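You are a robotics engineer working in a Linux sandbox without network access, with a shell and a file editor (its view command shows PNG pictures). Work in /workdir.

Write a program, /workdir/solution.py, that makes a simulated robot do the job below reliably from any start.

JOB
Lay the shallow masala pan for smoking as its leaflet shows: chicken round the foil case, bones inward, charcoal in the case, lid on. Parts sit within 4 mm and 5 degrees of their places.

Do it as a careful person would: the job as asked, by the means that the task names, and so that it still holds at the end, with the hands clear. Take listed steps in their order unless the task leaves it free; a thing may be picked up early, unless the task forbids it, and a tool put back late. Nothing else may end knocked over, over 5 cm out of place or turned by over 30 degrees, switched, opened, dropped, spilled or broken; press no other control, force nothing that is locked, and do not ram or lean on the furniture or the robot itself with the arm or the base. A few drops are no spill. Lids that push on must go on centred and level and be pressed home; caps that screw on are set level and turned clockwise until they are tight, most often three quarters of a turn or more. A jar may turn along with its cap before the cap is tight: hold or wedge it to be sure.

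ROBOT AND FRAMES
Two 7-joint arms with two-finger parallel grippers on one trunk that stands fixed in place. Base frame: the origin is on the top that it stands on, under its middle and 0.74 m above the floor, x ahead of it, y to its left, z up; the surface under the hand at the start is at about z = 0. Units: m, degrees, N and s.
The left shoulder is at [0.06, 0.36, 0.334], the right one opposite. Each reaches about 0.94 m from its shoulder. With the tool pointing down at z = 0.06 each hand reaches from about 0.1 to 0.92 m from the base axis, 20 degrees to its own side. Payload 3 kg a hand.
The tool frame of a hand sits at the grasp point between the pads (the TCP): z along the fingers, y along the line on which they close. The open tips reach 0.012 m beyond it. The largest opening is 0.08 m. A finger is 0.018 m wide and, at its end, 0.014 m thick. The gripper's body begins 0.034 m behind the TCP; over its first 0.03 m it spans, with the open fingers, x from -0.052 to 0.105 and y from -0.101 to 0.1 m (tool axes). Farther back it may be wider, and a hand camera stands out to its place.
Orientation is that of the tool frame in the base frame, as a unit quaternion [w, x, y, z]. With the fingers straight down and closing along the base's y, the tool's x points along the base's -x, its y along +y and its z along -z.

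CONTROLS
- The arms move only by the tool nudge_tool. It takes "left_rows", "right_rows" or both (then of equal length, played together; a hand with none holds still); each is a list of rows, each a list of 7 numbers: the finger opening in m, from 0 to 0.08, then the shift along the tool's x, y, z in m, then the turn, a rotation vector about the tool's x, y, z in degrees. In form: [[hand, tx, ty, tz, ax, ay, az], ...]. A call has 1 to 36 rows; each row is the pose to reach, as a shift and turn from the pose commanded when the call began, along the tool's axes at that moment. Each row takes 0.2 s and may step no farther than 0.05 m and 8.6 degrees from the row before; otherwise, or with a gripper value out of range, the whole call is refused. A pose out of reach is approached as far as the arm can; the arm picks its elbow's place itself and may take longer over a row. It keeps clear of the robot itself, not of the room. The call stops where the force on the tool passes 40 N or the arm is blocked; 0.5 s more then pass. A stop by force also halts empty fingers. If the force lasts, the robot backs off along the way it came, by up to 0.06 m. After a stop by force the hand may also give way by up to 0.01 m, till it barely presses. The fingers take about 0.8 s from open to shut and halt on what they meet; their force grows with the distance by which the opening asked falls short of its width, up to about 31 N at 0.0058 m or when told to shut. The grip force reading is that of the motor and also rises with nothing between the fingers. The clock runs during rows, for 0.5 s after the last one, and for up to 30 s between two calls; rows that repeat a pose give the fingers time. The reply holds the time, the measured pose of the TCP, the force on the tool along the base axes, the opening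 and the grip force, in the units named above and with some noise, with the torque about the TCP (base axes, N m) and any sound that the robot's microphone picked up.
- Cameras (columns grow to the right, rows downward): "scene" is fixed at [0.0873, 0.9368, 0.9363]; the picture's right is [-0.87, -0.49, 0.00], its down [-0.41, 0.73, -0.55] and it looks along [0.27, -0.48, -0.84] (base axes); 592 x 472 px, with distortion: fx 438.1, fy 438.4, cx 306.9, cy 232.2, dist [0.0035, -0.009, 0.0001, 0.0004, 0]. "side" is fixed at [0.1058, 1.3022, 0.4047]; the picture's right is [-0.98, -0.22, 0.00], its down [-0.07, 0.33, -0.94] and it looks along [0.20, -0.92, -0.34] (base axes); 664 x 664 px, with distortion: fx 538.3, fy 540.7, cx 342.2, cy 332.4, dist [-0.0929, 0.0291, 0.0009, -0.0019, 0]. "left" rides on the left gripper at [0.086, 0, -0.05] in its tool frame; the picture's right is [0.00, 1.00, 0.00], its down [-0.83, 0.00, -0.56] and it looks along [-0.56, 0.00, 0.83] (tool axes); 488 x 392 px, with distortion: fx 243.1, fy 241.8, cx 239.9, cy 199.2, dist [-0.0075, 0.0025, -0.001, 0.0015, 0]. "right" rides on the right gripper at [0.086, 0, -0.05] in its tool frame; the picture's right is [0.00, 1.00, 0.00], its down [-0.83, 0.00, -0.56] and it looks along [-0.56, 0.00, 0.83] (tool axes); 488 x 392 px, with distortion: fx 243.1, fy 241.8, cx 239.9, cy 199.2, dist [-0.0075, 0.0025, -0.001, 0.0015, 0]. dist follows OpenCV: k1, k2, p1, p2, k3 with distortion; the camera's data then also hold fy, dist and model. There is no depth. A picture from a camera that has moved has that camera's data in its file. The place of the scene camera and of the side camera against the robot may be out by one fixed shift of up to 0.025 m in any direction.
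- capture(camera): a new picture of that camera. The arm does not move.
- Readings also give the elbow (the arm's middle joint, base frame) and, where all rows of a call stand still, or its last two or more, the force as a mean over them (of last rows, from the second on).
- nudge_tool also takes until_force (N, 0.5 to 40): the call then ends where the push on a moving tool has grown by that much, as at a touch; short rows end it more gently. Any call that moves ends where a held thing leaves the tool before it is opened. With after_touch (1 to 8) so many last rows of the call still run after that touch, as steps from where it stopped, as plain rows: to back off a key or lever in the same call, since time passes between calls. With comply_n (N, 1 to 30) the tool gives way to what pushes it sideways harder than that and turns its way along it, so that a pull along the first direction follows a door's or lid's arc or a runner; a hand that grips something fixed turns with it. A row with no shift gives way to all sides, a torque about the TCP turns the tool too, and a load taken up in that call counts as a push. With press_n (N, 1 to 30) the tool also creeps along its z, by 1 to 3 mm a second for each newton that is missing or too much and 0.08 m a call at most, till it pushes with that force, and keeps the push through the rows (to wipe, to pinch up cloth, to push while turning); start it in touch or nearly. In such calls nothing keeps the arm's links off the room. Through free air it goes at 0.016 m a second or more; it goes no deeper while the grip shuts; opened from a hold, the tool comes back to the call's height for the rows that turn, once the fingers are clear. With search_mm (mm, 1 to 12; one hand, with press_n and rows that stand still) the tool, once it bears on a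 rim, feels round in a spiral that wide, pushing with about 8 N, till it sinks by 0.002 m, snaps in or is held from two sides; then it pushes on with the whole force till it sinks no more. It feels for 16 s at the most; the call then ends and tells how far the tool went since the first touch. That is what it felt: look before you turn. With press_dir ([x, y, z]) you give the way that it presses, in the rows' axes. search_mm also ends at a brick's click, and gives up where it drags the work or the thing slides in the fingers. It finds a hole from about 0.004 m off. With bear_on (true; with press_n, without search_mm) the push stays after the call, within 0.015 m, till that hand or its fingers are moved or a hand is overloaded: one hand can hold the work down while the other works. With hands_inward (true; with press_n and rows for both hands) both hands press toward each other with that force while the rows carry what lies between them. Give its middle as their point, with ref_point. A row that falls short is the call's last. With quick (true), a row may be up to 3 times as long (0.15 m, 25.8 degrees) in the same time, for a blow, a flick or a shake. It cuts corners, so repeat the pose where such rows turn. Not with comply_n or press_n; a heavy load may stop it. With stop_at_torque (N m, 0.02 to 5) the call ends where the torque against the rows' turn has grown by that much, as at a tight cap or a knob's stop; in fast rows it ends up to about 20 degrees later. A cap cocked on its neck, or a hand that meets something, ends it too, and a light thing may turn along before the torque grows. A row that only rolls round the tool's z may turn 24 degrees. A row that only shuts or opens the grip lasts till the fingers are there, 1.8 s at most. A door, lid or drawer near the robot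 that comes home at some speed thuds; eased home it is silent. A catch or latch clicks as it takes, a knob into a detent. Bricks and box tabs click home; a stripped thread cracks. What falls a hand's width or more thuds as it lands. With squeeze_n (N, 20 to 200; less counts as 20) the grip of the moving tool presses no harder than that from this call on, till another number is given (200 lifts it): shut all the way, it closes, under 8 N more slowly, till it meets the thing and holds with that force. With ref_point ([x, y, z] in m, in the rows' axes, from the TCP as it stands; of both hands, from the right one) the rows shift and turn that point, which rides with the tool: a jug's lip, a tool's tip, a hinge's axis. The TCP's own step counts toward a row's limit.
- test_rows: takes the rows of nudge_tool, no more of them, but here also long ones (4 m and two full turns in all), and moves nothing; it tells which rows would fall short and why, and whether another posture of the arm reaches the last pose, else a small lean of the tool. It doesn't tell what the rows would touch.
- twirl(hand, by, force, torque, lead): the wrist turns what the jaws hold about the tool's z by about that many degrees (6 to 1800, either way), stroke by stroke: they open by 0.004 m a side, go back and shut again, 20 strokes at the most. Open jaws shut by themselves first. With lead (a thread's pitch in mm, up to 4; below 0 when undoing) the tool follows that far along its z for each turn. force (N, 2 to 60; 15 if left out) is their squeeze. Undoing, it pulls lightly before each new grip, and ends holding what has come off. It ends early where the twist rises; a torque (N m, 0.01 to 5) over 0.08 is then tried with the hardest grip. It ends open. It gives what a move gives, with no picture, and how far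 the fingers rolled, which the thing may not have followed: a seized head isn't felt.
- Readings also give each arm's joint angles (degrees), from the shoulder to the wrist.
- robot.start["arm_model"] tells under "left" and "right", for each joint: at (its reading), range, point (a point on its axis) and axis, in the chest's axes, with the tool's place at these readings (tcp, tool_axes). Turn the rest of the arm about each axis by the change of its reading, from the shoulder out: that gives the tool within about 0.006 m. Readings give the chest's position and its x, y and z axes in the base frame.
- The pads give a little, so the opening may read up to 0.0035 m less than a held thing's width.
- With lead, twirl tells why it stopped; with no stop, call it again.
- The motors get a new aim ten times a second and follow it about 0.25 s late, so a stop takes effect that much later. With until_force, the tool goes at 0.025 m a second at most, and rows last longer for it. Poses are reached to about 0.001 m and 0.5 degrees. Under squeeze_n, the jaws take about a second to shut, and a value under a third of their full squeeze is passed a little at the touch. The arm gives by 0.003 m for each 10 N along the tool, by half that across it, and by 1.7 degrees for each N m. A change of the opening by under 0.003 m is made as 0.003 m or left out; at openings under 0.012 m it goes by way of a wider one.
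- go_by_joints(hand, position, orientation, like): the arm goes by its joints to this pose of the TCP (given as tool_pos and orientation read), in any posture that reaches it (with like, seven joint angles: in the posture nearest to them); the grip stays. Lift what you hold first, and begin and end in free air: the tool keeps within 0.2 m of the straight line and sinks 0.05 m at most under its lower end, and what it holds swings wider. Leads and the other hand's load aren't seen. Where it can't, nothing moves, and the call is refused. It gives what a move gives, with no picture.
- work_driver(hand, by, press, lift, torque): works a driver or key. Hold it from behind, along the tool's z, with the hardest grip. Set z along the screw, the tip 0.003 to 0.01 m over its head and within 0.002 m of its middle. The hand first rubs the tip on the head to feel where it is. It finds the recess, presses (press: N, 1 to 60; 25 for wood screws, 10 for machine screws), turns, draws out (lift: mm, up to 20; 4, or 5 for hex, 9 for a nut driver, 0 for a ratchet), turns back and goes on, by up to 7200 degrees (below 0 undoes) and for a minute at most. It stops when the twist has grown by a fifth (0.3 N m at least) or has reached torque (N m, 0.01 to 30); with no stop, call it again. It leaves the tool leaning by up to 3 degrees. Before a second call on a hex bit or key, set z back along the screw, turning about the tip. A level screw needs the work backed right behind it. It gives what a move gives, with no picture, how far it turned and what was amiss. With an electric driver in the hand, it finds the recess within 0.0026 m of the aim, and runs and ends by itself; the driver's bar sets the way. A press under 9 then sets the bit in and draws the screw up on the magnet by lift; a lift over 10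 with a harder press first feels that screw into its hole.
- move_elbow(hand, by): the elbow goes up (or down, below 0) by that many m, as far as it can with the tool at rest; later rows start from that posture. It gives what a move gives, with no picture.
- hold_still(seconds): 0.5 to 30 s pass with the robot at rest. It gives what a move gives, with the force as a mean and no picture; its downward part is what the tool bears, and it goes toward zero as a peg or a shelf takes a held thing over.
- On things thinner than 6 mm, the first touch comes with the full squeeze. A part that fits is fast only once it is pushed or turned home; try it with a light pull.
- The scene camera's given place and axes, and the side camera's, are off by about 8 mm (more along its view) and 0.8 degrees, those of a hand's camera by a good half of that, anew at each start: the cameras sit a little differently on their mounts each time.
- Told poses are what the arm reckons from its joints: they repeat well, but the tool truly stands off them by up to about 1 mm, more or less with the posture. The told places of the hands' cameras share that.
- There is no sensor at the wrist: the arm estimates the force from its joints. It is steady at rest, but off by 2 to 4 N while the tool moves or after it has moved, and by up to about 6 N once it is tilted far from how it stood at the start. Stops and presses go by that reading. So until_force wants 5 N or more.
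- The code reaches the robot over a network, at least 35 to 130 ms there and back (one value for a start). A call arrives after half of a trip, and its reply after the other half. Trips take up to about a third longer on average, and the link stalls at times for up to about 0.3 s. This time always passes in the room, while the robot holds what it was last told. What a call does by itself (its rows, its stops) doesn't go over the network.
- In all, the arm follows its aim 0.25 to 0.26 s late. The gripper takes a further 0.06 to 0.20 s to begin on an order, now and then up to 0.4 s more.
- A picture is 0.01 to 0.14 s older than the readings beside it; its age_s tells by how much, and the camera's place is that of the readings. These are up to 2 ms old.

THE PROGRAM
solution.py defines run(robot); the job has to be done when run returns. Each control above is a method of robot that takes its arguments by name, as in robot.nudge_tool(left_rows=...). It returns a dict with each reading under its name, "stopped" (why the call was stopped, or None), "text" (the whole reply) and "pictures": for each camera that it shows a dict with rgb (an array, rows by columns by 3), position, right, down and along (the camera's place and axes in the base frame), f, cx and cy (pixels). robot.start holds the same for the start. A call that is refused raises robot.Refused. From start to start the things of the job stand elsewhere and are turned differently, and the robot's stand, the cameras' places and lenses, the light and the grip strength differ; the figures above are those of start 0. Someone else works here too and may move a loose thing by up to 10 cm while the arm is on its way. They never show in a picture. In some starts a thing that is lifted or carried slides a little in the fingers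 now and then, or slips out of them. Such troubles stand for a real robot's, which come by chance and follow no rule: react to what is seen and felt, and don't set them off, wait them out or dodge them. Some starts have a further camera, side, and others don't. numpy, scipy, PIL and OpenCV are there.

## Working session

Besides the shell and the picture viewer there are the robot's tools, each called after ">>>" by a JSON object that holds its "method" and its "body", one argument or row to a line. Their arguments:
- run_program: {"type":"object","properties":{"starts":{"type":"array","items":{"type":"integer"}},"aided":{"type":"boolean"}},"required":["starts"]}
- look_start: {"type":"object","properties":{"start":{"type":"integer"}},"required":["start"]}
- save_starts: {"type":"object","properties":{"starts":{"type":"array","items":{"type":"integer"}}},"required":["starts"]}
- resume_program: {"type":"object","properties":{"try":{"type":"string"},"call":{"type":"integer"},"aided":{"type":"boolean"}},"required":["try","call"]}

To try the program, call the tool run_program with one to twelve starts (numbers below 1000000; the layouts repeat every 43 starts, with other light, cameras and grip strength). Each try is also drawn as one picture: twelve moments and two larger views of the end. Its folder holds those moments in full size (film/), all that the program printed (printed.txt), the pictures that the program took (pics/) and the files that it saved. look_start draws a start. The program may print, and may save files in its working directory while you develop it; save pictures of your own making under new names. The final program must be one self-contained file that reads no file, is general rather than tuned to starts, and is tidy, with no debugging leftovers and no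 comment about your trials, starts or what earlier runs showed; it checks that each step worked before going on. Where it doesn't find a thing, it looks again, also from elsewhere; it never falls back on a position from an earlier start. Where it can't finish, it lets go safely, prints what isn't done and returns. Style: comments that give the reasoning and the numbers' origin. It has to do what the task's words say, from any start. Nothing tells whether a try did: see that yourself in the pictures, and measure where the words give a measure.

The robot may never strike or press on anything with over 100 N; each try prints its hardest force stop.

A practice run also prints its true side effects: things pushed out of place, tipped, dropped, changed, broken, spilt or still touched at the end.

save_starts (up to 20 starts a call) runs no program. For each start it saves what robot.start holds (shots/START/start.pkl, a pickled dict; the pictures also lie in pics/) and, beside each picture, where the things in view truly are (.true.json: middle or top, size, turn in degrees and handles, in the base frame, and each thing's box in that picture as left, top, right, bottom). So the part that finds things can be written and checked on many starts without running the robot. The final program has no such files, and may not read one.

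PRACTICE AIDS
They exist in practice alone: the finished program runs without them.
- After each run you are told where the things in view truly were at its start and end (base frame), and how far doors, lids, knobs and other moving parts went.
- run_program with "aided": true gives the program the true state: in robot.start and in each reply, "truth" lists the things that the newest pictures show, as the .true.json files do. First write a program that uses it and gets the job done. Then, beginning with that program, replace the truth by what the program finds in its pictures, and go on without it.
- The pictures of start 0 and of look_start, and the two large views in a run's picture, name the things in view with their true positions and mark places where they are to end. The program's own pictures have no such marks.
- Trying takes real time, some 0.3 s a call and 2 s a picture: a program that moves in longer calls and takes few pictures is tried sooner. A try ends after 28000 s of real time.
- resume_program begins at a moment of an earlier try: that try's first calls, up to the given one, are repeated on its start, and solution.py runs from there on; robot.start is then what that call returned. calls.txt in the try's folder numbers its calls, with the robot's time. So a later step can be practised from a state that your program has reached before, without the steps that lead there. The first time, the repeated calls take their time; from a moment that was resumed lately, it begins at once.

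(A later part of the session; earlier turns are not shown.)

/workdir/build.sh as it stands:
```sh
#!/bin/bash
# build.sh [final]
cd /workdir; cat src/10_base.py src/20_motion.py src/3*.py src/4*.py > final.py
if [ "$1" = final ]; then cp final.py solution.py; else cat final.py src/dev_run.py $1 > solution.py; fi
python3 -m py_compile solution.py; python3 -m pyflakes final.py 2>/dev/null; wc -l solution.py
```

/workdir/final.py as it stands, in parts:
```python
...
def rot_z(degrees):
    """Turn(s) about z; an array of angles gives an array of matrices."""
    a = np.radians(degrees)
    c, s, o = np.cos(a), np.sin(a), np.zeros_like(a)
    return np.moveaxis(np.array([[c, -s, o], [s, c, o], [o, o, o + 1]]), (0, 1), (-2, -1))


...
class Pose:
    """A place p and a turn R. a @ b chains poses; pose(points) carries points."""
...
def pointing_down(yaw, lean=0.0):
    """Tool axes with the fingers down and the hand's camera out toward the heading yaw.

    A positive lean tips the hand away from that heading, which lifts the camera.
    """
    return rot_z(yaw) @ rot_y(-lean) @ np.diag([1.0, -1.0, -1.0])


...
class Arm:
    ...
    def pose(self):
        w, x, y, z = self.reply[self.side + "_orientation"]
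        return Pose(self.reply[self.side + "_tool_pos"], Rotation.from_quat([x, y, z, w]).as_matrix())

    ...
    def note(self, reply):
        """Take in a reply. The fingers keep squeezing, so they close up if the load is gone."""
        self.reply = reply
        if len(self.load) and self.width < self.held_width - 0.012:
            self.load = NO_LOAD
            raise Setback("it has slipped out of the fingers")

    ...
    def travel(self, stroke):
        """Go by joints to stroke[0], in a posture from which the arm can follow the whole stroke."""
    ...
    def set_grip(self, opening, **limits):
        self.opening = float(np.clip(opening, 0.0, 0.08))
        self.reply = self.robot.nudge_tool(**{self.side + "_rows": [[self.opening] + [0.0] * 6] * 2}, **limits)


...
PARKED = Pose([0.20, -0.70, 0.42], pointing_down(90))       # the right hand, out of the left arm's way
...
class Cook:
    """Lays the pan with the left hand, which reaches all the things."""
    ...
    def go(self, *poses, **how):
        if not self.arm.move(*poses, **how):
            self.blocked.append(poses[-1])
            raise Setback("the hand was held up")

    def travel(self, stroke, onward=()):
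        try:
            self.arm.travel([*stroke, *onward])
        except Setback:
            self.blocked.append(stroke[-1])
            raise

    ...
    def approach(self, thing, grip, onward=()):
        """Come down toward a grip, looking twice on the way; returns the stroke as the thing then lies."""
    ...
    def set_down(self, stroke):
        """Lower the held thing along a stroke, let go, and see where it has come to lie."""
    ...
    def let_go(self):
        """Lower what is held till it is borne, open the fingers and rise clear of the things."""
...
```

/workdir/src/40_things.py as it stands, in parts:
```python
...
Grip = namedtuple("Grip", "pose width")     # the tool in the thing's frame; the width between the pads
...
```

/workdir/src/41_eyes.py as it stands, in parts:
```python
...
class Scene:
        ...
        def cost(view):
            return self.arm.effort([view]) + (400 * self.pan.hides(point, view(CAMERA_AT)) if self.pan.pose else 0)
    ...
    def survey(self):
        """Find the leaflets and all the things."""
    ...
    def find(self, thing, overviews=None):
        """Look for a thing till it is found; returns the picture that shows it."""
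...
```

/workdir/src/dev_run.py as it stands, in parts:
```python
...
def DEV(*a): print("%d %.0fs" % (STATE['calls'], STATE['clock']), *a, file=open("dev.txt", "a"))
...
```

```bash
cd /workdir; cat > w2.py <<'E'
import glob,re,numpy as np,sys
for f in sorted(glob.glob('runs/04[4-9]_*/dev.txt')+glob.glob('runs/05[0-46-9]_*/dev.txt')):
    L=open(f).read().split('\n')
    for i,l in enumerate(L):
        if ' SET drum' not in l: continue
        def w(l):
            m=re.search(r'\] (0\.\d+) ',l.split('] [')[-1]); return float(m.group(1))*1000 if m else None
        def z(l): return float(l.split('[')[1].split(']')[0].split(',')[2])*1000
        mv=lambda l: ('nudge' in l or 'go_by' in l) and 'REFUSED' not in l
        seq=[x for x in L[max(0,i-6):i] if mv(x)][-2:]
        for x in L[i+1:i+40]:
            if '!!' in x or 'LAID' in x: break
            if mv(x):
                if w(x)>w(seq[0])+3: break
                seq.append(x)
        if abs(w(seq[0])-w(seq[1]))<8 and w(seq[0])-min(map(w,seq))>1.2:
            print(f[5:8],f[14:18],l.split()[0],l.split(']')[-1],' '.join('%s%.1f%s'%('j' if 'go_by' in x else '',w(x),'@%d'%z(x) if z(x)<100 else '') for x in seq))
E
python3 w2.py; ls runs/056_start1080; sed -n 226,232p runs/056_start1080/calls.txt | cut -c1-300
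```

```text
051 1036 133  130 29.2@22 29.2 j28.9 j28.9 j28.9 28.9 28.9@66 28.9@34 27.8@29
052 1038 145  130 28.9@21 28.9 j28.9 j28.1 j27.2 j27.2 27.2 27.2@65 27.1@34 27.1@33
052 1038 192  -110 29.1@21 29.1 j29.1 j29.1 j29.1 29.1 27.7@65 27.6@33 27.5@29
052 1040 163  -110 28.7@22 28.5 j28.5 j28.5 28.5 28.5@66 28.5@34 26.8@30
052 1043 218  -110 29.0@21 29.0 j27.6 j27.6 27.6 27.6@65 27.6@33 27.3@26
052 1045 165  -110 29.1@22 27.0 j27.0 j27.0 j27.0 27.0 27.0@66 27.0@34 27.0@30
052 1045 226  170 28.8@23 27.0 j27.0 j27.0 j27.0 27.0 27.0@67 26.7@35 26.7@31
052 1064 225  130 28.7@21 28.7 j26.8 j25.4 j25.2 j25.2 25.2 25.2@66 25.1@38
052 1064 260  130 28.7@26 28.1 28.1 28.1@66 28.1@34 26.5@30
052 1064 449  170 28.9@22 26.8 j26.8 j26.8 j26.8 j26.8 j26.8 26.8 26.8@65 26.8@34 26.8@30
053 1046 144  130 28.9@22 26.5 j26.5 j26.5 j26.5 j26.5 j26.5 26.5 26.5@66 26.5@34 26.5@30
053 1046 236  170 28.9@22 26.5 j26.5 j26.5 j26.5 26.5 26.5@65 26.5@35 26.5@30
053 1048 155  130 28.3@22 26.0 j26.0 j26.0 j26.0 j26.0 j26.0 26.0 26.0@66 25.5@35 25.5@31
053 1048 217  -110 28.3@22 26.3 j26.3 j26.3 26.3 26.3@65 25.8@41
053 1050 167  -110 28.9@20 28.9 j28.9 j27.3 27.3 27.3@65 26.9@33 26.9@33
053 1050 252  170 28.9@22 28.5 j28.5 j28.5 j28.5 28.5 28.5@66 24.6@34 24.6@34
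053 1051 139  130 28.6@22 27.7 j27.7 j27.7 j27.7 j27.7 j26.3 26.3 26.3@65 26.0@37
053 1052 162  -110 30.0@21 30.0 j30.0 j28.5 j28.5 28.5 28.5@66 28.1@34 28.1@25
053 1053 189  50 28.4@21 28.4 j28.4 j26.9 j26.9 j26.9 j26.9 j26.9 26.9 26.9@65 26.8@33 26.8@33
053 1053 281  -70 28.9@20 28.9 j27.5 j27.5 j26.0 j23.4 23.4 23.4@64 21.2@33 20.3@33
054 1055 225  170 29.2@21 29.2 j26.6 j26.6 j26.3 26.3 26.3@65 26.3@34 26.3@32
054 1066 161  130 28.8@21 28.8 j28.8 j28.8 j28.8 j28.8 j28.8 28.8 28.8@66 27.3@34 27.0@29
054 1067 141  130 29.2@22 29.0 j29.0 j29.0 j29.0 j29.0 29.0 29.0@66 27.3@34 26.9@30
054 1068 254  -70 29.2@22 29.2 j29.2 j26.2 j26.0 26.0 26.0@65 26.0@34 26.0@33
054 1068 781  10 28.5@27 28.5 28.5 28.5@67 25.8@35 25.8@34
056 1072 254  170 29.2@22 26.9 j26.9 j26.9 j26.9 26.9 26.9@65 26.9@35 26.9@30
056 1073 131  10 28.6@21 27.1 j27.1 j27.1 j27.1 27.1 27.1@64 26.9@34 26.7@32
056 1073 159  130 29.4@20 29.4 j29.4 j29.4 j28.3 j28.3 28.3 28.3@64 28.1@33 28.1@24
056 1073 250  170 29.4@21 29.4 j29.4 j29.4 j28.1 28.1 28.1@65 28.1@33 27.9@26
056 1073 278  -70 28.6@21 28.6 j28.6 j28.6 j28.6 j27.3 j27.3 j27.3 27.3 27.3@65 27.1@34 27.1@32
056 1074 233  170 29.0@21 28.5 j28.3 j28.3 j28.3 28.3 28.3@65 28.3@34 27.6@28
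056 1075 247  170 29.0@20 29.0 j28.6 j28.8 j28.8 28.8 28.8@64 27.1@32 27.1@30
056 1077 231  170 28.8@22 28.4 j28.4 j28.4 j28.4 28.4 28.4@65 28.4@34 27.5@28
056 1078 167  -110 29.0@21 28.6 j27.5 j27.5 27.5 27.5@65 27.5@34 27.3@30
056 1080 139  130 29.0@21 29.0 j29.0 j29.0 j29.0 j29.0 29.0 29.0@64 27.5@33 27.4@30
056 1080 229  170 29.0@21 26.8 j12.4
calls.txt
dev.txt
film
film.png
log.pkl
pics
printed.txt
solution.py
226 312.0 s nudge_tool
227 313.2 s nudge_tool
228 314.9 s nudge_tool
229 316.3 s nudge_tool
230 318.0 s go_by_joints
231 319.1 s nudge_tool
232 320.6 s go_by_joints
```

```bash
cd /workdir; cat > w3.py <<'E'
import glob,re,numpy as np,sys
R=[]
for f in sorted(glob.glob('runs/04[4-9]_*/dev.txt')+glob.glob('runs/05[0-46-9]_*/dev.txt')):
    L=open(f).read().split('\n')
    for i,l in enumerate(L):
        if ' SET drum' not in l: continue
        def w(l):
            m=re.search(r'\] (0\.\d+) ',l.split('] [')[-1]); return float(m.group(1))*1000 if m else None
        def pos(l): return np.array(eval('['+l.split('[')[1].split(']')[0]+']'))*1000
        mv=lambda l: ('nudge' in l or 'go_by' in l) and 'REFUSED' not in l
        seq=[x for x in L[max(0,i-6):i] if mv(x)][-2:]
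        for x in L[i+1:i+40]:
            if '!!' in x or 'LAID' in x: break
            if mv(x):
                if w(x)>w(seq[0])+3: break
                seq.append(x)
        if abs(w(seq[0])-w(seq[1]))>8: continue
        see=[x for x in L[max(0,i-12):i] if 'see drum' in x and 'ERR' in x]
        take=[x for x in L[:i] if 'TAKE drum' in x][-1]
        if not see: continue
        s=see[-1]; p=np.array(s.split('[')[2].split(']')[0].split(),float)*1000
        yaw=float(s.split('yaw')[1].split()[0]); e=s.split('ERR')[1].split(); ey=float(e[3]); t=p[:2]-[float(e[0]),float(e[1])]; yaw-=ey
        d=pos(seq[0])[:2]-t; a=np.radians(yaw); dx=d@[np.cos(a),np.sin(a)]; dy=d@[-np.sin(a),np.cos(a)]
        lean=float(take.split('lean')[1].split()[0])
        R.append((t[0],t[1],dx,dy,pos(seq[0])[2]-p[2],ey,lean,w(seq[0]),w(seq[0])-min(map(w,seq)),float(l.split(']')[-1]),int(f[14:18].strip('/de'))))
R=np.array(R); bad=R[:,8]>1.2
np.set_printoptions(suppress=True,linewidth=200)
for k,n in enumerate('x y dx dy dz eyaw lean w0'.split()):
    print(n,'ok',np.percentile(R[~bad,k],[2,25,50,75,98]).round(1),'bad',np.percentile(R[bad,k],[2,25,50,75,98]).round(1))
for k,n,edges in ((0,'x',[0,260,360,500]),(2,'dx',[-9,-4.5,-4,-3.5,-3,-2.5,-2,3]),(3,'dy',[-9,-1,-0.5,0,0.5,1,9]),(4,'dz',[-5,1,1.5,2,2.5,3,9]),(5,'eyaw',[-9,-1,-0.5,0,0.5,1,9]),(6,'lean',[0,38,50]),(7,'w0',[20,28.5,28.8,29.1,29.4,40])):
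    print(n,['%s:%d/%d'%(a,(bad&(R[:,k]>=a)&(R[:,k]<b)).sum(),((R[:,k]>=a)&(R[:,k]<b)).sum()) for a,b in zip(edges,edges[1:])])
print([(int(v),int((bad&(R[:,9]==v)).sum()),int((R[:,9]==v).sum())) for v in np.unique(R[:,9])])
print([(int(v),int((bad&(R[:,10]==v)).sum())) for v in np.unique(R[:,10])])
E
python3 w3.py
```

```text
x ok [160.6 238.  324.  402.5 456.4] bad [208.2 301.5 326.5 403.5 442.9]
y ok [394.6 741.  781.  812.  867.7] bad [313.1 734.5 755.5 807.  876.4]
dx ok [-5.6 -4.2 -3.6 -3.  -1.8] bad [-4.6 -4.1 -3.4 -2.7 -1.8]
dy ok [-0.9 -0.   0.5  1.   2.2] bad [-1.2 -0.4  0.3  0.7  1.5]
dz ok [1.2 1.7 1.9 2.2 2.6] bad [1.  1.8 2.4 2.7 3.7]
eyaw ok [-0.8 -0.3  0.   0.3  0.9] bad [-1.  -0.3 -0.1  0.3  0.8]
lean ok [35. 35. 42. 42. 42.] bad [35. 42. 42. 42. 42.]
w0 ok [28.1 28.6 28.9 29.3 29.6] bad [28.3 28.7 28.9 29.1 29.6]
x ['0:4/98', '260:22/112', '360:10/109']
dx ['-9:2/45', '-4.5:8/58', '-4:5/68', '-3.5:9/66', '-3:8/46', '-2.5:1/20', '-2:3/16']
dy ['-9:2/5', '-1:6/30', '-0.5:6/54', '0:9/79', '0.5:7/75', '1:6/76']
dz ['-5:1/2', '1:3/27', '1.5:8/133', '2:7/124', '2.5:15/28', '3:2/5']
eyaw ['-9:1/2', '-1:2/30', '-0.5:16/120', '0:9/108', '0.5:8/57', '1:0/2']
lean ['0:6/129', '38:30/190']
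w0 ['20:3/53', '28.5:7/64', '28.8:16/77', '29.1:7/73', '29.4:3/52']
[(-110, 8, 54), (-70, 3, 53), (10, 2, 53), (50, 1, 52), (130, 11, 54), (170, 11, 53)]
[(1032, 0), (1033, 0), (1034, 0), (1035, 0), (1036, 1), (1037, 0), (1038, 2), (1039, 0), (1040, 1), (1041, 0), (1042, 0), (1043, 1), (1044, 0), (1045, 2), (1046, 2), (1047, 0), (1048, 2), (1049, 0), (1050, 2), (1051, 1), (1052, 1), (1053, 2), (1054, 0), (1055, 1), (1056, 0), (1057, 0), (1058, 0), (1059, 0), (1060, 0), (1061, 0), (1062, 0), (1063, 0), (1064, 3), (1065, 0), (1066, 1), (1067, 1), (1068, 2), (1069, 0), (1070, 0), (1071, 0), (1072, 1), (1073, 4), (1074, 1), (1075, 1), (1076, 0), (1077, 1), (1078, 1), (1079, 0), (1080, 2)]
```

```bash
cd /workdir; python3 - <<'E'
s=open('w3.py').read()
s=s.replace("        lean=float","        pre=[x for x in L[max(0,i-8):i] if mv(x)][-3]; fz=float(seq[0].split('] [')[-1].split(']')[0].split(',')[2]); fz0=float(pre.split('] [')[-1].split(']')[0].split(',')[2])\n        lean=float")
s=s.replace("int(f[14:18].strip('/de'))))","int(f[14:18].strip('/de')),pos(pre)[2]-p[2],pos(seq[0])[2]-pos(pre)[2],fz-fz0,'STOPPED' in pre))")
s=s[:s.index("for k,n in enumerate")]+'''
for k,n,edges in ((11,'pre',[-5,1,1.5,1.8,2.1,2.4,2.7,9]),(12,'rise',[-5,-0.2,-0.05,0.05,0.15,0.25,0.45,9]),(13,'fz',[-9,-1,-0.5,0,0.5,1,2,9]),(14,'stopped',[0,0.5,2])):
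    print(n,['%s:%d/%d'%(a,(bad&(R[:,k]>=a)&(R[:,k]<b)).sum(),((R[:,k]>=a)&(R[:,k]<b)).sum()) for a,b in zip(edges,edges[1:])])
print(R[R[:,4]>=2.5][:,[10,0,1,2,4,6,8,11,12,13,14]].round(1))
'''
exec(s)
E
```

```text
pre ['-5:3/7', '1:6/51', '1.5:5/70', '1.8:3/83', '2.1:9/87', '2.4:9/17', '2.7:1/4']
rise ['-5:0/13', '-0.2:2/25', '-0.05:2/74', '0.05:13/125', '0.15:8/39', '0.25:3/24', '0.45:8/19']
fz ['-9:1/13', '-1:0/19', '-0.5:0/35', '0:15/195', '0.5:5/21', '1:3/16', '2:12/20']
stopped ['0:35/318', '0.5:1/1']
[[1033.   229.   746.    -2.8    2.6   42.     0.     1.6    1.     3.     0. ]
 [1034.   431.   729.    -2.9    3.    35.     0.     2.9    0.1    3.     0. ]
 [1036.   305.   871.    -2.7    2.7   42.     1.4    2.7    0.     0.4    0. ]
 [1039.   263.   826.    -4.2    2.6   35.     0.     2.1    0.5   -0.6    0. ]
 [1040.   347.   800.    -4.6    2.7   42.     1.9    2.5    0.2    0.4    0. ]
 [1043.   271.   391.    -1.3    2.6   42.     0.     2.5    0.1    0.3    0. ]
 [1044.   331.   800.    -2.     2.6   42.     0.     2.4    0.2    0.1    0. ]
 [1045.   427.   801.    -3.2    2.9   42.     2.1    2.5    0.4    2.1    0. ]
 [1045.   325.   740.    -3.5    3.6   42.     2.1    2.6    1.     2.8    0. ]
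 [1064.   292.   122.    -3.6    2.9   42.     2.2    2.6    0.3    0.9    0. ]
 [1064.   423.   395.    -2.7    2.5   42.     2.1    2.3    0.2    3.6    0. ]
 [1046.   300.   811.    -3.5    2.8   42.     2.4    2.3    0.5    2.5    0. ]
 [1046.   302.   743.    -4.4    2.7   42.     2.4    2.5    0.2    3.6    0. ]
 [1048.   331.   805.    -3.4    2.8   42.     2.8    2.     0.8    2.2    0. ]
 [1048.   427.   784.    -3.3    2.5   42.     2.5    0.8    1.7    3.1    0. ]
 [1048.   308.   381.    -4.3    3.2   42.     0.3    2.8    0.4    1.4    0. ]
 [1049.   360.   822.    -1.2    2.6   42.     0.9    2.2    0.4    0.6    0. ]
 [1050.   341.   730.    -4.3    2.5   42.     4.3    2.3    0.2    0.2    0. ]
 [1051.   357.   810.    -3.2    2.5   42.     2.6    2.4    0.1    0.     0. ]
 [1058.   248.   812.    -4.4    2.7   35.     0.     2.4    0.3    2.8    0. ]
 [1062.   458.   749.    -4.8    2.5   35.     0.     2.3    0.2   -0.2    0. ]
 [1066.   230.   804.    -4.2    2.6   35.     0.     2.5    0.1    0.3    0. ]
 [1067.   317.   806.    -3.     2.6   42.     2.3    1.5    1.1    1.9    0. ]
 [1068.   326.   811.    -3.6    2.5   42.     0.4    2.4    0.1    0.5    0. ]
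 [1068.   325.   743.    -2.6    2.7   42.     3.2    2.5    0.2    3.7    0. ]
 [1068.   408.   468.    -4.1    4.1   35.     2.7    3.5    0.6    2.2    1. ]
 [1070.   243.   860.    -5.     2.7   35.     0.     2.6    0.1    0.     0. ]
 [1071.   234.   741.    -3.5    2.5   42.     0.     2.4    0.1    0.1    0. ]
 [1072.   164.   731.    -5.1    2.5   35.     0.     2.4    0.1    0.1    0. ]
 [1072.   262.   729.    -3.6    2.7   42.     2.3    2.6    0.1    3.3    0. ]
 [1072.   360.   727.    -3.7    2.5   42.     1.     2.2    0.3    0.9    0. ]
 [1077.   333.   736.    -3.3    2.7   42.     1.3    2.5    0.2    3.5    0. ]
 [1078.   296.   815.    -2.2    3.3   42.     1.1    2.8    0.5    2.5    0. ]]
```

```bash
cd /workdir; cat > x10.py <<'E'

# experiment: grip height against settling in the fingers
def _work(s):
    scene, arm = s.scene, s.arm
    s.room.arms["right"].travel([PARKED]); arm.set_grip(0.08); scene.survey()
    rnd = np.random.default_rng(); D = [t for t in scene.chicken[:6]]
    zs = [0.0028, 0.0018, 0.0008, -0.0002]
    for k in range(24):
        t = D[k % 6]; z = zs[(k + k // 6) % 4]
        x, lean = (-0.003, 42) if rnd.random() < 0.75 else (-0.004, 35)
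        grip = Grip(Pose([x, 0, z], pointing_down(0, lean)), 0.029)
        if not np.isfinite(s.cost(t, grip, t.pose)): continue
        try:
            stroke = s.approach(t, grip); hover, low, tool = stroke
            ws = []; note = arm.note
            def note2(r): ws.append(round(1000 * r['left_grip_width'], 1)); note(r)
            sg = arm.set_grip; info = {}
            def sg2(o, **k):
                a = (arm.pose.p[2], arm.reply['left_ft_force'][2]); sg(o, **k)
                info.update(pre=1000 * (a[0] - t.pose.p[2]), rise=1000 * (arm.pose.p[2] - a[0]), fz=arm.reply['left_ft_force'][2] - a[1], w0=1000 * arm.width, f0=a[1]); ws.clear()
            arm.note, arm.set_grip = note2, sg2
            try:
                s.take(t, grip, stroke); arm.set_grip = sg
                side = Pose(hover.p + [0, -0.08, 0], rot_z(rnd.choice([-40, 40])) @ hover.R)
                with suppress(Setback): arm.travel([side])
                s.travel(stroke); s.go(low, step=0.02)
            finally: arm.note, arm.set_grip = note, sg
            DEV('RESULT', z, lean, ' '.join('%.1f' % info[n] for n in ('pre', 'rise', 'fz', 'w0', 'f0')), '%.1f' % (info['w0'] - min(ws)))
            s.set_down(stroke)
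        except Setback as e:
            DEV('RESULT-X', z, lean, e); s.let_go(); scene.find(t)
Cook.work = _work
E
./build.sh x10.py
```

```text
1828 solution.py
```

>>> {"method": "run_program", "body": {
  "starts": [1045,1046,1048,1072,1080,1077,1069,1076],
  "aided": true
}}

```text
start 1045: the program ran to its end; ended at 331 s after 288 calls; force stops 0; side effects: none; picture: runs/057_start1045/film.png
truly, at the start (base frame, m): shallow masala pan middle [0.322, 0.459, 0.038], turned -3.0 degrees; marinated drumstick middle [0.232, 0.814, 0.019], turned -8.0 degrees; marinated drumstick middle [0.227, 0.746, 0.019], turned -8.0 degrees; marinated thigh chunk middle [0.222, 0.678, 0.02], turned -8.0 degrees; marinated drumstick middle [0.33, 0.807, 0.019], turned -4.0 degrees; marinated drumstick middle [0.325, 0.74, 0.019], turned -4.0 degrees; marinated thigh chunk middle [0.319, 0.672, 0.02], turned -4.0 degrees; marinated drumstick middle [0.427, 0.801, 0.019], turned 0.0 degrees; marinated drumstick middle [0.423, 0.733, 0.019], turned 0.0 degrees; marinated thigh chunk middle [0.417, 0.665, 0.02], turned 0.0 degrees; pleated foil case middle [0.511, 0.271, 0.015], turned -86.0 degrees; charcoal chunk middle [0.56, 0.34, 0.012], turned -2.0 degrees; domed pan lid middle [0.268, 0.163, 0.029], turned -87.0 degrees; steel chicken tray middle [0.323, 0.738, 0.006], turned -94.0 degrees; smoking leaflet middle [0.625, 0.665, 0.133], turned -94.0 degrees; green tikka cube middle [0.446, -0.055, 0.026], turned -83.0 degrees
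truly, at the end (base frame, m): shallow masala pan middle [0.322, 0.459, 0.038], turned -3.0 degrees; marinated drumstick middle [0.234, 0.818, 0.019], turned -10.0 degrees; marinated drumstick middle [0.229, 0.752, 0.019], turned -5.0 degrees; marinated thigh chunk middle [0.222, 0.683, 0.02], turned -9.0 degrees; marinated drumstick middle [0.331, 0.811, 0.019], turned -5.0 degrees; marinated drumstick middle [0.326, 0.743, 0.019], turned -5.0 degrees; marinated thigh chunk middle [0.319, 0.675, 0.02], turned -5.0 degrees; marinated drumstick middle [0.429, 0.803, 0.019], turned -1.0 degrees; marinated drumstick middle [0.423, 0.735, 0.019], turned -1.0 degrees; marinated thigh chunk middle [0.417, 0.667, 0.02], turned -1.0 degrees; pleated foil case middle [0.511, 0.271, 0.015], turned -86.0 degrees; charcoal chunk middle [0.56, 0.34, 0.012], turned -2.0 degrees; domed pan lid middle [0.268, 0.163, 0.029], turned -87.0 degrees; steel chicken tray middle [0.324, 0.741, 0.006], turned -95.0 degrees; smoking leaflet middle [0.625, 0.665, 0.133], turned -94.0 degrees; three-armed handle middle [0.337, -0.66, 0.016], turned -90.0 degrees
truly, parts that move: light switch rocker turns from -7 (shut) to 7 (open) degrees: 7 at the start, 7 to 7 on the way, 7 at the end

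start 1046: the program ran to its end; ended at 387 s after 306 calls; force stops 0; side effects: none; picture: runs/057_start1046/film.png
truly, at the start (base frame, m): shallow masala pan middle [0.33, 0.46, 0.038], turned -3.0 degrees; marinated drumstick middle [0.202, 0.809, 0.019], turned -3.0 degrees; marinated drumstick middle [0.204, 0.741, 0.019], turned -3.0 degrees; marinated thigh chunk middle [0.204, 0.673, 0.02], turned -3.0 degrees; marinated drumstick middle [0.3, 0.811, 0.019], turned 1.0 degrees; marinated drumstick middle [0.302, 0.743, 0.019], turned 1.0 degrees; marinated thigh chunk middle [0.302, 0.675, 0.02], turned 1.0 degrees; marinated drumstick middle [0.398, 0.813, 0.019], turned 5.0 degrees; marinated drumstick middle [0.4, 0.745, 0.019], turned 5.0 degrees; marinated thigh chunk middle [0.4, 0.677, 0.02], turned 5.0 degrees; pleated foil case middle [0.647, 0.23, 0.015], turned 21.0 degrees; charcoal chunk middle [0.615, 0.319, 0.012], turned -117.0 degrees; domed pan lid middle [0.381, 0.136, 0.029], turned 85.0 degrees; green tikka cube middle [0.446, -0.055, 0.026], turned -83.0 degrees; orange tikka cube middle [0.379, -0.055, 0.026], turned -97.0 degrees; green tikka cube middle [0.446, -0.125, 0.026], turned -97.0 degrees
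truly, at the end (base frame, m): shallow masala pan middle [0.33, 0.46, 0.038], turned -3.0 degrees; marinated drumstick middle [0.203, 0.809, 0.019], turned -3.0 degrees; marinated drumstick middle [0.203, 0.739, 0.019], turned -5.0 degrees; marinated thigh chunk middle [0.204, 0.673, 0.02], turned -3.0 degrees; marinated drumstick middle [0.301, 0.811, 0.019], turned 1.0 degrees; marinated drumstick middle [0.302, 0.743, 0.019], turned 1.0 degrees; marinated thigh chunk middle [0.302, 0.675, 0.02], turned 1.0 degrees; marinated drumstick middle [0.399, 0.813, 0.019], turned 5.0 degrees; marinated drumstick middle [0.4, 0.745, 0.019], turned 5.0 degrees; marinated thigh chunk middle [0.4, 0.677, 0.02], turned 5.0 degrees; pleated foil case middle [0.647, 0.23, 0.015], turned 21.0 degrees; charcoal chunk middle [0.615, 0.319, 0.012], turned -117.0 degrees; domed pan lid middle [0.381, 0.136, 0.029], turned 85.0 degrees; steel chicken tray middle [0.3, 0.742, 0.006], turned -89.0 degrees; three-armed handle middle [0.337, -0.66, 0.016], turned -90.0 degrees; chilli cup middle [0.245, -0.84, 0.021], turned -90.0 degrees
truly, parts that move: light switch rocker turns from -7 (shut) to 7 (open) degrees: 7 at the start, 7 to 7 on the way, 7 at the end

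start 1048: the program ran to its end; ended at 412 s after 333 calls; force stops 0; side effects: none; picture: runs/057_start1048/film.png
truly, at the start (base frame, m): shallow masala pan middle [0.335, 0.455, 0.038], turned 0.0 degrees; marinated drumstick middle [0.236, 0.825, 0.019], turned -16.0 degrees; marinated drumstick middle [0.221, 0.759, 0.019], turned -16.0 degrees; marinated thigh chunk middle [0.206, 0.692, 0.02], turned -16.0 degrees; marinated drumstick middle [0.331, 0.805, 0.019], turned -12.0 degrees; marinated drumstick middle [0.317, 0.738, 0.019], turned -12.0 degrees; marinated thigh chunk middle [0.302, 0.672, 0.02], turned -12.0 degrees; marinated drumstick middle [0.427, 0.784, 0.019], turned -8.0 degrees; marinated drumstick middle [0.413, 0.718, 0.019], turned -8.0 degrees; marinated thigh chunk middle [0.398, 0.651, 0.02], turned -8.0 degrees; pleated foil case middle [0.64, 0.257, 0.015], turned 9.0 degrees; charcoal chunk middle [0.587, 0.337, 0.012], turned -5.0 degrees; domed pan lid middle [0.251, 0.172, 0.029], turned 178.0 degrees; green tikka cube middle [0.446, -0.055, 0.026], turned -83.0 degrees; orange tikka cube middle [0.379, -0.055, 0.026], turned -97.0 degrees; green tikka cube middle [0.446, -0.125, 0.026], turned -97.0 degrees
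truly, at the end (base frame, m): shallow masala pan middle [0.335, 0.455, 0.038], turned 0.0 degrees; marinated drumstick middle [0.237, 0.823, 0.019], turned -16.0 degrees; marinated drumstick middle [0.225, 0.761, 0.019], turned -12.0 degrees; marinated thigh chunk middle [0.205, 0.693, 0.02], turned -16.0 degrees; marinated drumstick middle [0.33, 0.805, 0.019], turned -12.0 degrees; marinated drumstick middle [0.316, 0.739, 0.019], turned -12.0 degrees; marinated thigh chunk middle [0.301, 0.672, 0.02], turned -12.0 degrees; marinated drumstick middle [0.426, 0.785, 0.019], turned -8.0 degrees; marinated drumstick middle [0.412, 0.718, 0.019], turned -8.0 degrees; marinated thigh chunk middle [0.397, 0.652, 0.02], turned -8.0 degrees; pleated foil case middle [0.64, 0.257, 0.015], turned 9.0 degrees; charcoal chunk middle [0.587, 0.337, 0.012], turned -5.0 degrees; domed pan lid middle [0.251, 0.172, 0.029], turned 178.0 degrees; steel chicken tray middle [0.315, 0.737, 0.006], turned -102.0 degrees; smoking leaflet middle [0.628, 0.67, 0.133], turned -92.0 degrees; three-armed handle middle [0.337, -0.66, 0.016], turned -90.0 degrees
truly, parts that move: light switch rocker turns from -7 (shut) to 7 (open) degrees: 7 at the start, 7 to 7 on the way, 7 at the end

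start 1072: the program ran to its end; ended at 472 s after 366 calls; force stops 0; side effects: none; picture: runs/057_start1072/film.png
truly, at the start (base frame, m): shallow masala pan middle [0.336, 0.455, 0.038], turned -2.0 degrees; marinated drumstick middle [0.165, 0.799, 0.019], turned -5.0 degrees; marinated drumstick middle [0.164, 0.731, 0.019], turned -5.0 degrees; marinated thigh chunk middle [0.161, 0.663, 0.02], turned -5.0 degrees; marinated drumstick middle [0.263, 0.797, 0.019], turned -1.0 degrees; marinated drumstick middle [0.262, 0.729, 0.019], turned -1.0 degrees; marinated thigh chunk middle [0.259, 0.661, 0.02], turned -1.0 degrees; marinated drumstick middle [0.361, 0.795, 0.019], turned 3.0 degrees; marinated drumstick middle [0.36, 0.727, 0.019], turned 3.0 degrees; marinated thigh chunk middle [0.357, 0.659, 0.02], turned 3.0 degrees; pleated foil case middle [0.596, 0.189, 0.015], turned -125.0 degrees; charcoal chunk middle [0.631, 0.102, 0.012], turned -89.0 degrees; domed pan lid middle [0.254, 0.153, 0.029], turned -170.0 degrees; green tikka cube middle [0.446, -0.055, 0.026], turned -83.0 degrees; orange tikka cube middle [0.379, -0.055, 0.026], turned -97.0 degrees; green tikka cube middle [0.446, -0.125, 0.026], turned -97.0 degrees
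truly, at the end (base frame, m): shallow masala pan middle [0.336, 0.455, 0.038], turned -2.0 degrees; marinated drumstick middle [0.168, 0.802, 0.019], turned -1.0 degrees; marinated drumstick middle [0.164, 0.73, 0.019], turned -4.0 degrees; marinated thigh chunk middle [0.161, 0.664, 0.02], turned -5.0 degrees; marinated drumstick middle [0.264, 0.798, 0.019], turned -2.0 degrees; marinated drumstick middle [0.262, 0.73, 0.019], turned -2.0 degrees; marinated thigh chunk middle [0.259, 0.662, 0.02], turned -2.0 degrees; marinated drumstick middle [0.362, 0.795, 0.019], turned 2.0 degrees; marinated drumstick middle [0.36, 0.727, 0.019], turned 2.0 degrees; marinated thigh chunk middle [0.357, 0.659, 0.02], turned 2.0 degrees; pleated foil case middle [0.596, 0.189, 0.015], turned -125.0 degrees; charcoal chunk middle [0.631, 0.102, 0.012], turned -89.0 degrees; domed pan lid middle [0.254, 0.153, 0.029], turned -170.0 degrees; steel chicken tray middle [0.261, 0.729, 0.006], turned -92.0 degrees; three-armed handle middle [0.337, -0.66, 0.016], turned -90.0 degrees; chilli cup middle [0.245, -0.84, 0.021], turned -90.0 degrees
truly, parts that move: light switch rocker turns from -7 (shut) to 7 (open) degrees: 7 at the start, 7 to 7 on the way, 7 at the end

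start 1080: the program ran to its end; ended at 377 s after 328 calls; force stops 0; side effects: none; picture: runs/057_start1080/film.png
truly, at the start (base frame, m): shallow masala pan middle [0.324, 0.451, 0.038], turned 3.0 degrees; marinated drumstick middle [0.231, 0.828, 0.019], turned -12.0 degrees; marinated drumstick middle [0.221, 0.76, 0.019], turned -12.0 degrees; marinated thigh chunk middle [0.211, 0.693, 0.02], turned -12.0 degrees; marinated drumstick middle [0.328, 0.813, 0.019], turned -8.0 degrees; marinated drumstick middle [0.318, 0.746, 0.019], turned -8.0 degrees; marinated thigh chunk middle [0.308, 0.679, 0.02], turned -8.0 degrees; marinated drumstick middle [0.425, 0.799, 0.019], turned -4.0 degrees; marinated drumstick middle [0.415, 0.732, 0.019], turned -4.0 degrees; marinated thigh chunk middle [0.405, 0.665, 0.02], turned -4.0 degrees; pleated foil case middle [0.596, 0.245, 0.015], turned 0.0 degrees; charcoal chunk middle [0.56, 0.362, 0.012], turned 146.0 degrees; domed pan lid middle [0.317, 0.155, 0.029], turned -90.0 degrees; green tikka cube middle [0.446, -0.055, 0.026], turned -83.0 degrees; orange tikka cube middle [0.378, -0.055, 0.026], turned -97.0 degrees; green tikka cube middle [0.446, -0.125, 0.026], turned -97.0 degrees
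truly, at the end (base frame, m): shallow masala pan middle [0.324, 0.451, 0.038], turned 3.0 degrees; marinated drumstick middle [0.233, 0.825, 0.019], turned -10.0 degrees; marinated drumstick middle [0.223, 0.763, 0.019], turned -9.0 degrees; marinated thigh chunk middle [0.21, 0.693, 0.02], turned -12.0 degrees; marinated drumstick middle [0.328, 0.813, 0.019], turned -8.0 degrees; marinated drumstick middle [0.318, 0.746, 0.019], turned -8.0 degrees; marinated thigh chunk middle [0.307, 0.678, 0.02], turned -8.0 degrees; marinated drumstick middle [0.425, 0.799, 0.019], turned -4.0 degrees; marinated drumstick middle [0.415, 0.732, 0.019], turned -4.0 degrees; marinated thigh chunk middle [0.404, 0.664, 0.02], turned -4.0 degrees; pleated foil case middle [0.596, 0.245, 0.015], turned 0.0 degrees; charcoal chunk middle [0.56, 0.362, 0.012], turned 146.0 degrees; domed pan lid middle [0.317, 0.155, 0.029], turned -90.0 degrees; steel chicken tray middle [0.316, 0.744, 0.006], turned -98.0 degrees; smoking leaflet middle [0.634, 0.648, 0.133], turned -91.0 degrees; three-armed handle middle [0.337, -0.66, 0.016], turned -90.0 degrees
truly, parts that move: light switch rocker turns from -7 (shut) to 7 (open) degrees: 7 at the start, 7 to 7 on the way, 7 at the end

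start 1077: the program ran to its end; ended at 482 s after 380 calls; force stops 0; side effects: none; picture: runs/057_start1077/film.png
truly, at the start (base frame, m): shallow masala pan middle [0.318, 0.457, 0.038], turned 3.0 degrees; marinated drumstick middle [0.241, 0.812, 0.019], turned -9.0 degrees; marinated drumstick middle [0.236, 0.744, 0.019], turned -9.0 degrees; marinated thigh chunk middle [0.229, 0.677, 0.02], turned -9.0 degrees; marinated drumstick middle [0.339, 0.804, 0.019], turned -5.0 degrees; marinated drumstick middle [0.333, 0.736, 0.019], turned -5.0 degrees; marinated thigh chunk middle [0.327, 0.669, 0.02], turned -5.0 degrees; marinated drumstick middle [0.437, 0.796, 0.019], turned -1.0 degrees; marinated drumstick middle [0.431, 0.729, 0.019], turned -1.0 degrees; marinated thigh chunk middle [0.425, 0.661, 0.02], turned -1.0 degrees; pleated foil case middle [0.6, 0.37, 0.015], turned -109.0 degrees; charcoal chunk middle [0.541, 0.216, 0.012], turned -27.0 degrees; domed pan lid middle [0.328, 0.177, 0.029], turned -92.0 degrees; green tikka cube middle [0.446, -0.055, 0.026], turned -83.0 degrees; green tikka cube middle [0.446, -0.125, 0.026], turned -97.0 degrees; orange tikka cube middle [0.379, -0.055, 0.026], turned -97.0 degrees
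truly, at the end (base frame, m): shallow masala pan middle [0.318, 0.457, 0.038], turned 3.0 degrees; marinated drumstick middle [0.24, 0.815, 0.019], turned -9.0 degrees; marinated drumstick middle [0.237, 0.748, 0.019], turned -6.0 degrees; marinated thigh chunk middle [0.23, 0.677, 0.02], turned -9.0 degrees; marinated drumstick middle [0.339, 0.805, 0.019], turned -5.0 degrees; marinated drumstick middle [0.333, 0.739, 0.019], turned -4.0 degrees; marinated thigh chunk middle [0.327, 0.669, 0.02], turned -5.0 degrees; marinated drumstick middle [0.437, 0.797, 0.019], turned -1.0 degrees; marinated drumstick middle [0.431, 0.729, 0.019], turned -1.0 degrees; marinated thigh chunk middle [0.425, 0.661, 0.02], turned -1.0 degrees; pleated foil case middle [0.6, 0.37, 0.015], turned -109.0 degrees; charcoal chunk middle [0.541, 0.216, 0.012], turned -27.0 degrees; domed pan lid middle [0.328, 0.177, 0.029], turned -92.0 degrees; steel chicken tray middle [0.332, 0.736, 0.006], turned -95.0 degrees; smoking leaflet middle [0.619, 0.658, 0.133], turned -88.0 degrees; three-armed handle middle [0.337, -0.66, 0.016], turned -90.0 degrees

start 1069: the program ran to its end; ended at 379 s after 297 calls; force stops 0; side effects: none; picture: runs/057_start1069/film.png
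truly, at the start (base frame, m): shallow masala pan middle [0.345, 0.45, 0.038], turned 0.0 degrees; marinated drumstick middle [0.203, 0.795, 0.019], turned 6.0 degrees; marinated drumstick middle [0.215, 0.728, 0.019], turned 6.0 degrees; marinated thigh chunk middle [0.226, 0.661, 0.02], turned 6.0 degrees; marinated drumstick middle [0.299, 0.812, 0.019], turned 10.0 degrees; marinated drumstick middle [0.311, 0.745, 0.019], turned 10.0 degrees; marinated thigh chunk middle [0.323, 0.678, 0.02], turned 10.0 degrees; marinated drumstick middle [0.396, 0.83, 0.019], turned 14.0 degrees; marinated drumstick middle [0.408, 0.763, 0.019], turned 14.0 degrees; marinated thigh chunk middle [0.419, 0.696, 0.02], turned 14.0 degrees; pleated foil case middle [0.525, 0.135, 0.015], turned 53.0 degrees; charcoal chunk middle [0.59, 0.218, 0.012], turned -122.0 degrees; domed pan lid middle [0.306, 0.16, 0.029], turned 83.0 degrees; green tikka cube middle [0.446, -0.055, 0.026], turned -83.0 degrees; orange tikka cube middle [0.379, -0.055, 0.026], turned -97.0 degrees; green tikka cube middle [0.446, -0.125, 0.026], turned -97.0 degrees
truly, at the end (base frame, m): shallow masala pan middle [0.345, 0.45, 0.038], turned 0.0 degrees; marinated drumstick middle [0.203, 0.794, 0.019], turned 5.0 degrees; marinated drumstick middle [0.214, 0.726, 0.019], turned 4.0 degrees; marinated thigh chunk middle [0.226, 0.661, 0.02], turned 6.0 degrees; marinated drumstick middle [0.299, 0.812, 0.019], turned 10.0 degrees; marinated drumstick middle [0.311, 0.745, 0.019], turned 10.0 degrees; marinated thigh chunk middle [0.323, 0.678, 0.02], turned 10.0 degrees; marinated drumstick middle [0.396, 0.83, 0.019], turned 14.0 degrees; marinated drumstick middle [0.408, 0.763, 0.019],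 turned 14.0 degrees; marinated thigh chunk middle [0.419, 0.696, 0.02], turned 14.0 degrees; pleated foil case middle [0.525, 0.135, 0.015], turned 53.0 degrees; charcoal chunk middle [0.59, 0.218, 0.012], turned -122.0 degrees; domed pan lid middle [0.306, 0.16, 0.029], turned 83.0 degrees; steel chicken tray middle [0.31, 0.744, 0.006], turned -80.0 degrees; smoking leaflet middle [0.637, 0.65, 0.133], turned -90.0 degrees; three-armed handle middle [0.337, -0.66, 0.016], turned -90.0 degrees
truly, parts that move: light switch rocker turns from -7 (shut) to 7 (open) degrees: 7 at the start, 7 to 7 on the way, 7 at the end

start 1076: the program ran to its end; ended at 381 s after 309 calls; force stops 0; side effects: none; picture: runs/057_start1076/film.png
truly, at the start (base frame, m): shallow masala pan middle [0.303, 0.458, 0.038], turned -1.0 degrees; marinated drumstick middle [0.227, 0.814, 0.019], turned -2.0 degrees; marinated drumstick middle [0.229, 0.746, 0.019], turned -2.0 degrees; marinated thigh chunk middle [0.23, 0.678, 0.02], turned -2.0 degrees; marinated drumstick middle [0.325, 0.817, 0.019], turned 2.0 degrees; marinated drumstick middle [0.327, 0.749, 0.019], turned 2.0 degrees; marinated thigh chunk middle [0.328, 0.681, 0.02], turned 2.0 degrees; marinated drumstick middle [0.423, 0.82, 0.019], turned 6.0 degrees; marinated drumstick middle [0.425, 0.752, 0.019], turned 6.0 degrees; marinated thigh chunk middle [0.426, 0.684, 0.02], turned 6.0 degrees; pleated foil case middle [0.49, 0.121, 0.015], turned -113.0 degrees; charcoal chunk middle [0.509, 0.343, 0.012], turned 102.0 degrees; domed pan lid middle [0.304, 0.179, 0.029], turned -88.0 degrees; green tikka cube middle [0.446, -0.055, 0.026], turned -83.0 degrees; orange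 tikka cube middle [0.379, -0.055, 0.026], turned -97.0 degrees; green tikka cube middle [0.446, -0.125, 0.026], turned -97.0 degrees
truly, at the end (base frame, m): shallow masala pan middle [0.303, 0.458, 0.038], turned -1.0 degrees; marinated drumstick middle [0.23, 0.818, 0.019], turned 3.0 degrees; marinated drumstick middle [0.229, 0.745, 0.019], turned -3.0 degrees; marinated thigh chunk middle [0.23, 0.678, 0.02], turned -2.0 degrees; marinated drumstick middle [0.325, 0.817, 0.019], turned 2.0 degrees; marinated drumstick middle [0.327, 0.749, 0.019], turned 2.0 degrees; marinated thigh chunk middle [0.328, 0.681, 0.02], turned 2.0 degrees; marinated drumstick middle [0.423, 0.82, 0.019], turned 6.0 degrees; marinated drumstick middle [0.425, 0.752, 0.019], turned 6.0 degrees; marinated thigh chunk middle [0.426, 0.684, 0.02], turned 6.0 degrees; pleated foil case middle [0.49, 0.121, 0.015], turned -113.0 degrees; charcoal chunk middle [0.509, 0.343, 0.012], turned 102.0 degrees; domed pan lid middle [0.304, 0.179, 0.029], turned -88.0 degrees; steel chicken tray middle [0.326, 0.747, 0.006], turned -88.0 degrees; smoking leaflet middle [0.627, 0.653, 0.133], turned -89.0 degrees; three-armed handle middle [0.337, -0.66, 0.016], turned -90.0 degrees
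truly, parts that move: light switch rocker turns from -7 (shut) to 7 (open) degrees: 7 at the start, 7 to 7 on the way, 7 at the end
```

```bash
cd /workdir; grep -h RESULT runs/057*/dev.txt | cut -d' ' -f3- | sort -k2,2 -k3,3 | awk '{k=$2" "$3; n[k]++; if($9>1.2)b[k]++; r[k]+=$5; f[k]+=$6; w[k]+=$7; f0[k]+=$8; p[k]+=$4} END{for(k in n) printf "%s n=%d bad=%d pre %.1f rise %.2f fz %.1f w0 %.1f f0 %.1f\n",k,n[k],b[k],p[k]/n[k],r[k]/n[k],f[k]/n[k],w[k]/n[k],f0[k]/n[k]}' | sort; grep  RESULT-X runs/057*/dev.txt; grep RESULT runs/057*/dev.txt | awk '$11>0.6' | cut -c10-100
```

```text
-0.0002 35 n=8 bad=0 pre 0.3 rise 0.05 fz -0.0 w0 24.6 f0 1.4
-0.0002 42 n=9 bad=0 pre 0.6 rise 0.02 fz 0.0 w0 28.6 f0 1.2
0.0008 35 n=6 bad=0 pre 0.3 rise 0.23 fz 0.4 w0 18.8 f0 1.2
0.0008 42 n=12 bad=0 pre 1.2 rise 0.02 fz 0.1 w0 26.3 f0 2.1
0.0018 35 n=6 bad=0 pre 1.5 rise 0.08 fz 0.1 w0 18.9 f0 0.7
0.0018 42 n=12 bad=2 pre 1.8 rise 0.08 fz 1.0 w0 29.0 f0 1.2
0.0028 35 n=9 bad=1 pre 3.3 rise 0.26 fz 0.5 w0 28.4 f0 1.6
0.0028 42 n=8 bad=2 pre 2.9 rise 0.98 fz 3.3 w0 28.1 f0 0.6
runs/057_start1048/dev.txt:320 394s RESULT-X 0.0018 35 the hand was held up
runs/057_start1072/dev.txt:228 307s RESULT-X 0.0008 35 the hand was held up
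runs/057_start1072/dev.txt:255 341s RESULT-X 0.0008 42 the hand was held up
runs/057_start1077/dev.txt:199 273s RESULT-X 0.0008 35 the hand was held up
runs/057_start1077/dev.txt:281 367s RESULT-X 0.0018 35 the hand was held up
runs/057_start1080/dev.txt:315 361s RESULT-X -0.0002 35 the hand was held up
start1045/dev.txt:171 216s RESULT 0.0028 42 3.1 1.3 4.4 28.2 3.7 1.2
start1048/dev.txt:106 169s RESULT 0.0028 42 3.1 1.4 5.8 27.2 -0.5 1.2
start1048/dev.txt:192 260s RESULT 0.0028 42 3.1 1.4 4.4 26.6 -1.0 1.1
start1072/dev.txt:121 192s RESULT 0.0028 35 3.7 1.4 3.3 27.5 2.1 1.0
start1076/dev.txt:95 151s RESULT 0.0028 42 2.8 0.2 0.2 28.9 -0.1 2.3
start1076/dev.txt:271 340s RESULT 0.0018 42 2.5 0.2 2.3 28.9 0.9 2.3
start1077/dev.txt:121 186s RESULT 0.0028 42 3.0 0.7 -0.2 28.4 0.8 2.0
start1077/dev.txt:181 255s RESULT 0.0028 35 5.3 0.9 2.3 27.5 2.8 1.5
start1080/dev.txt:185 231s RESULT 0.0028 42 2.7 1.8 7.8 27.7 1.3 1.2
start1080/dev.txt:267 313s RESULT 0.0018 42 1.8 -0.2 0.3 28.8 1.7 1.4
```

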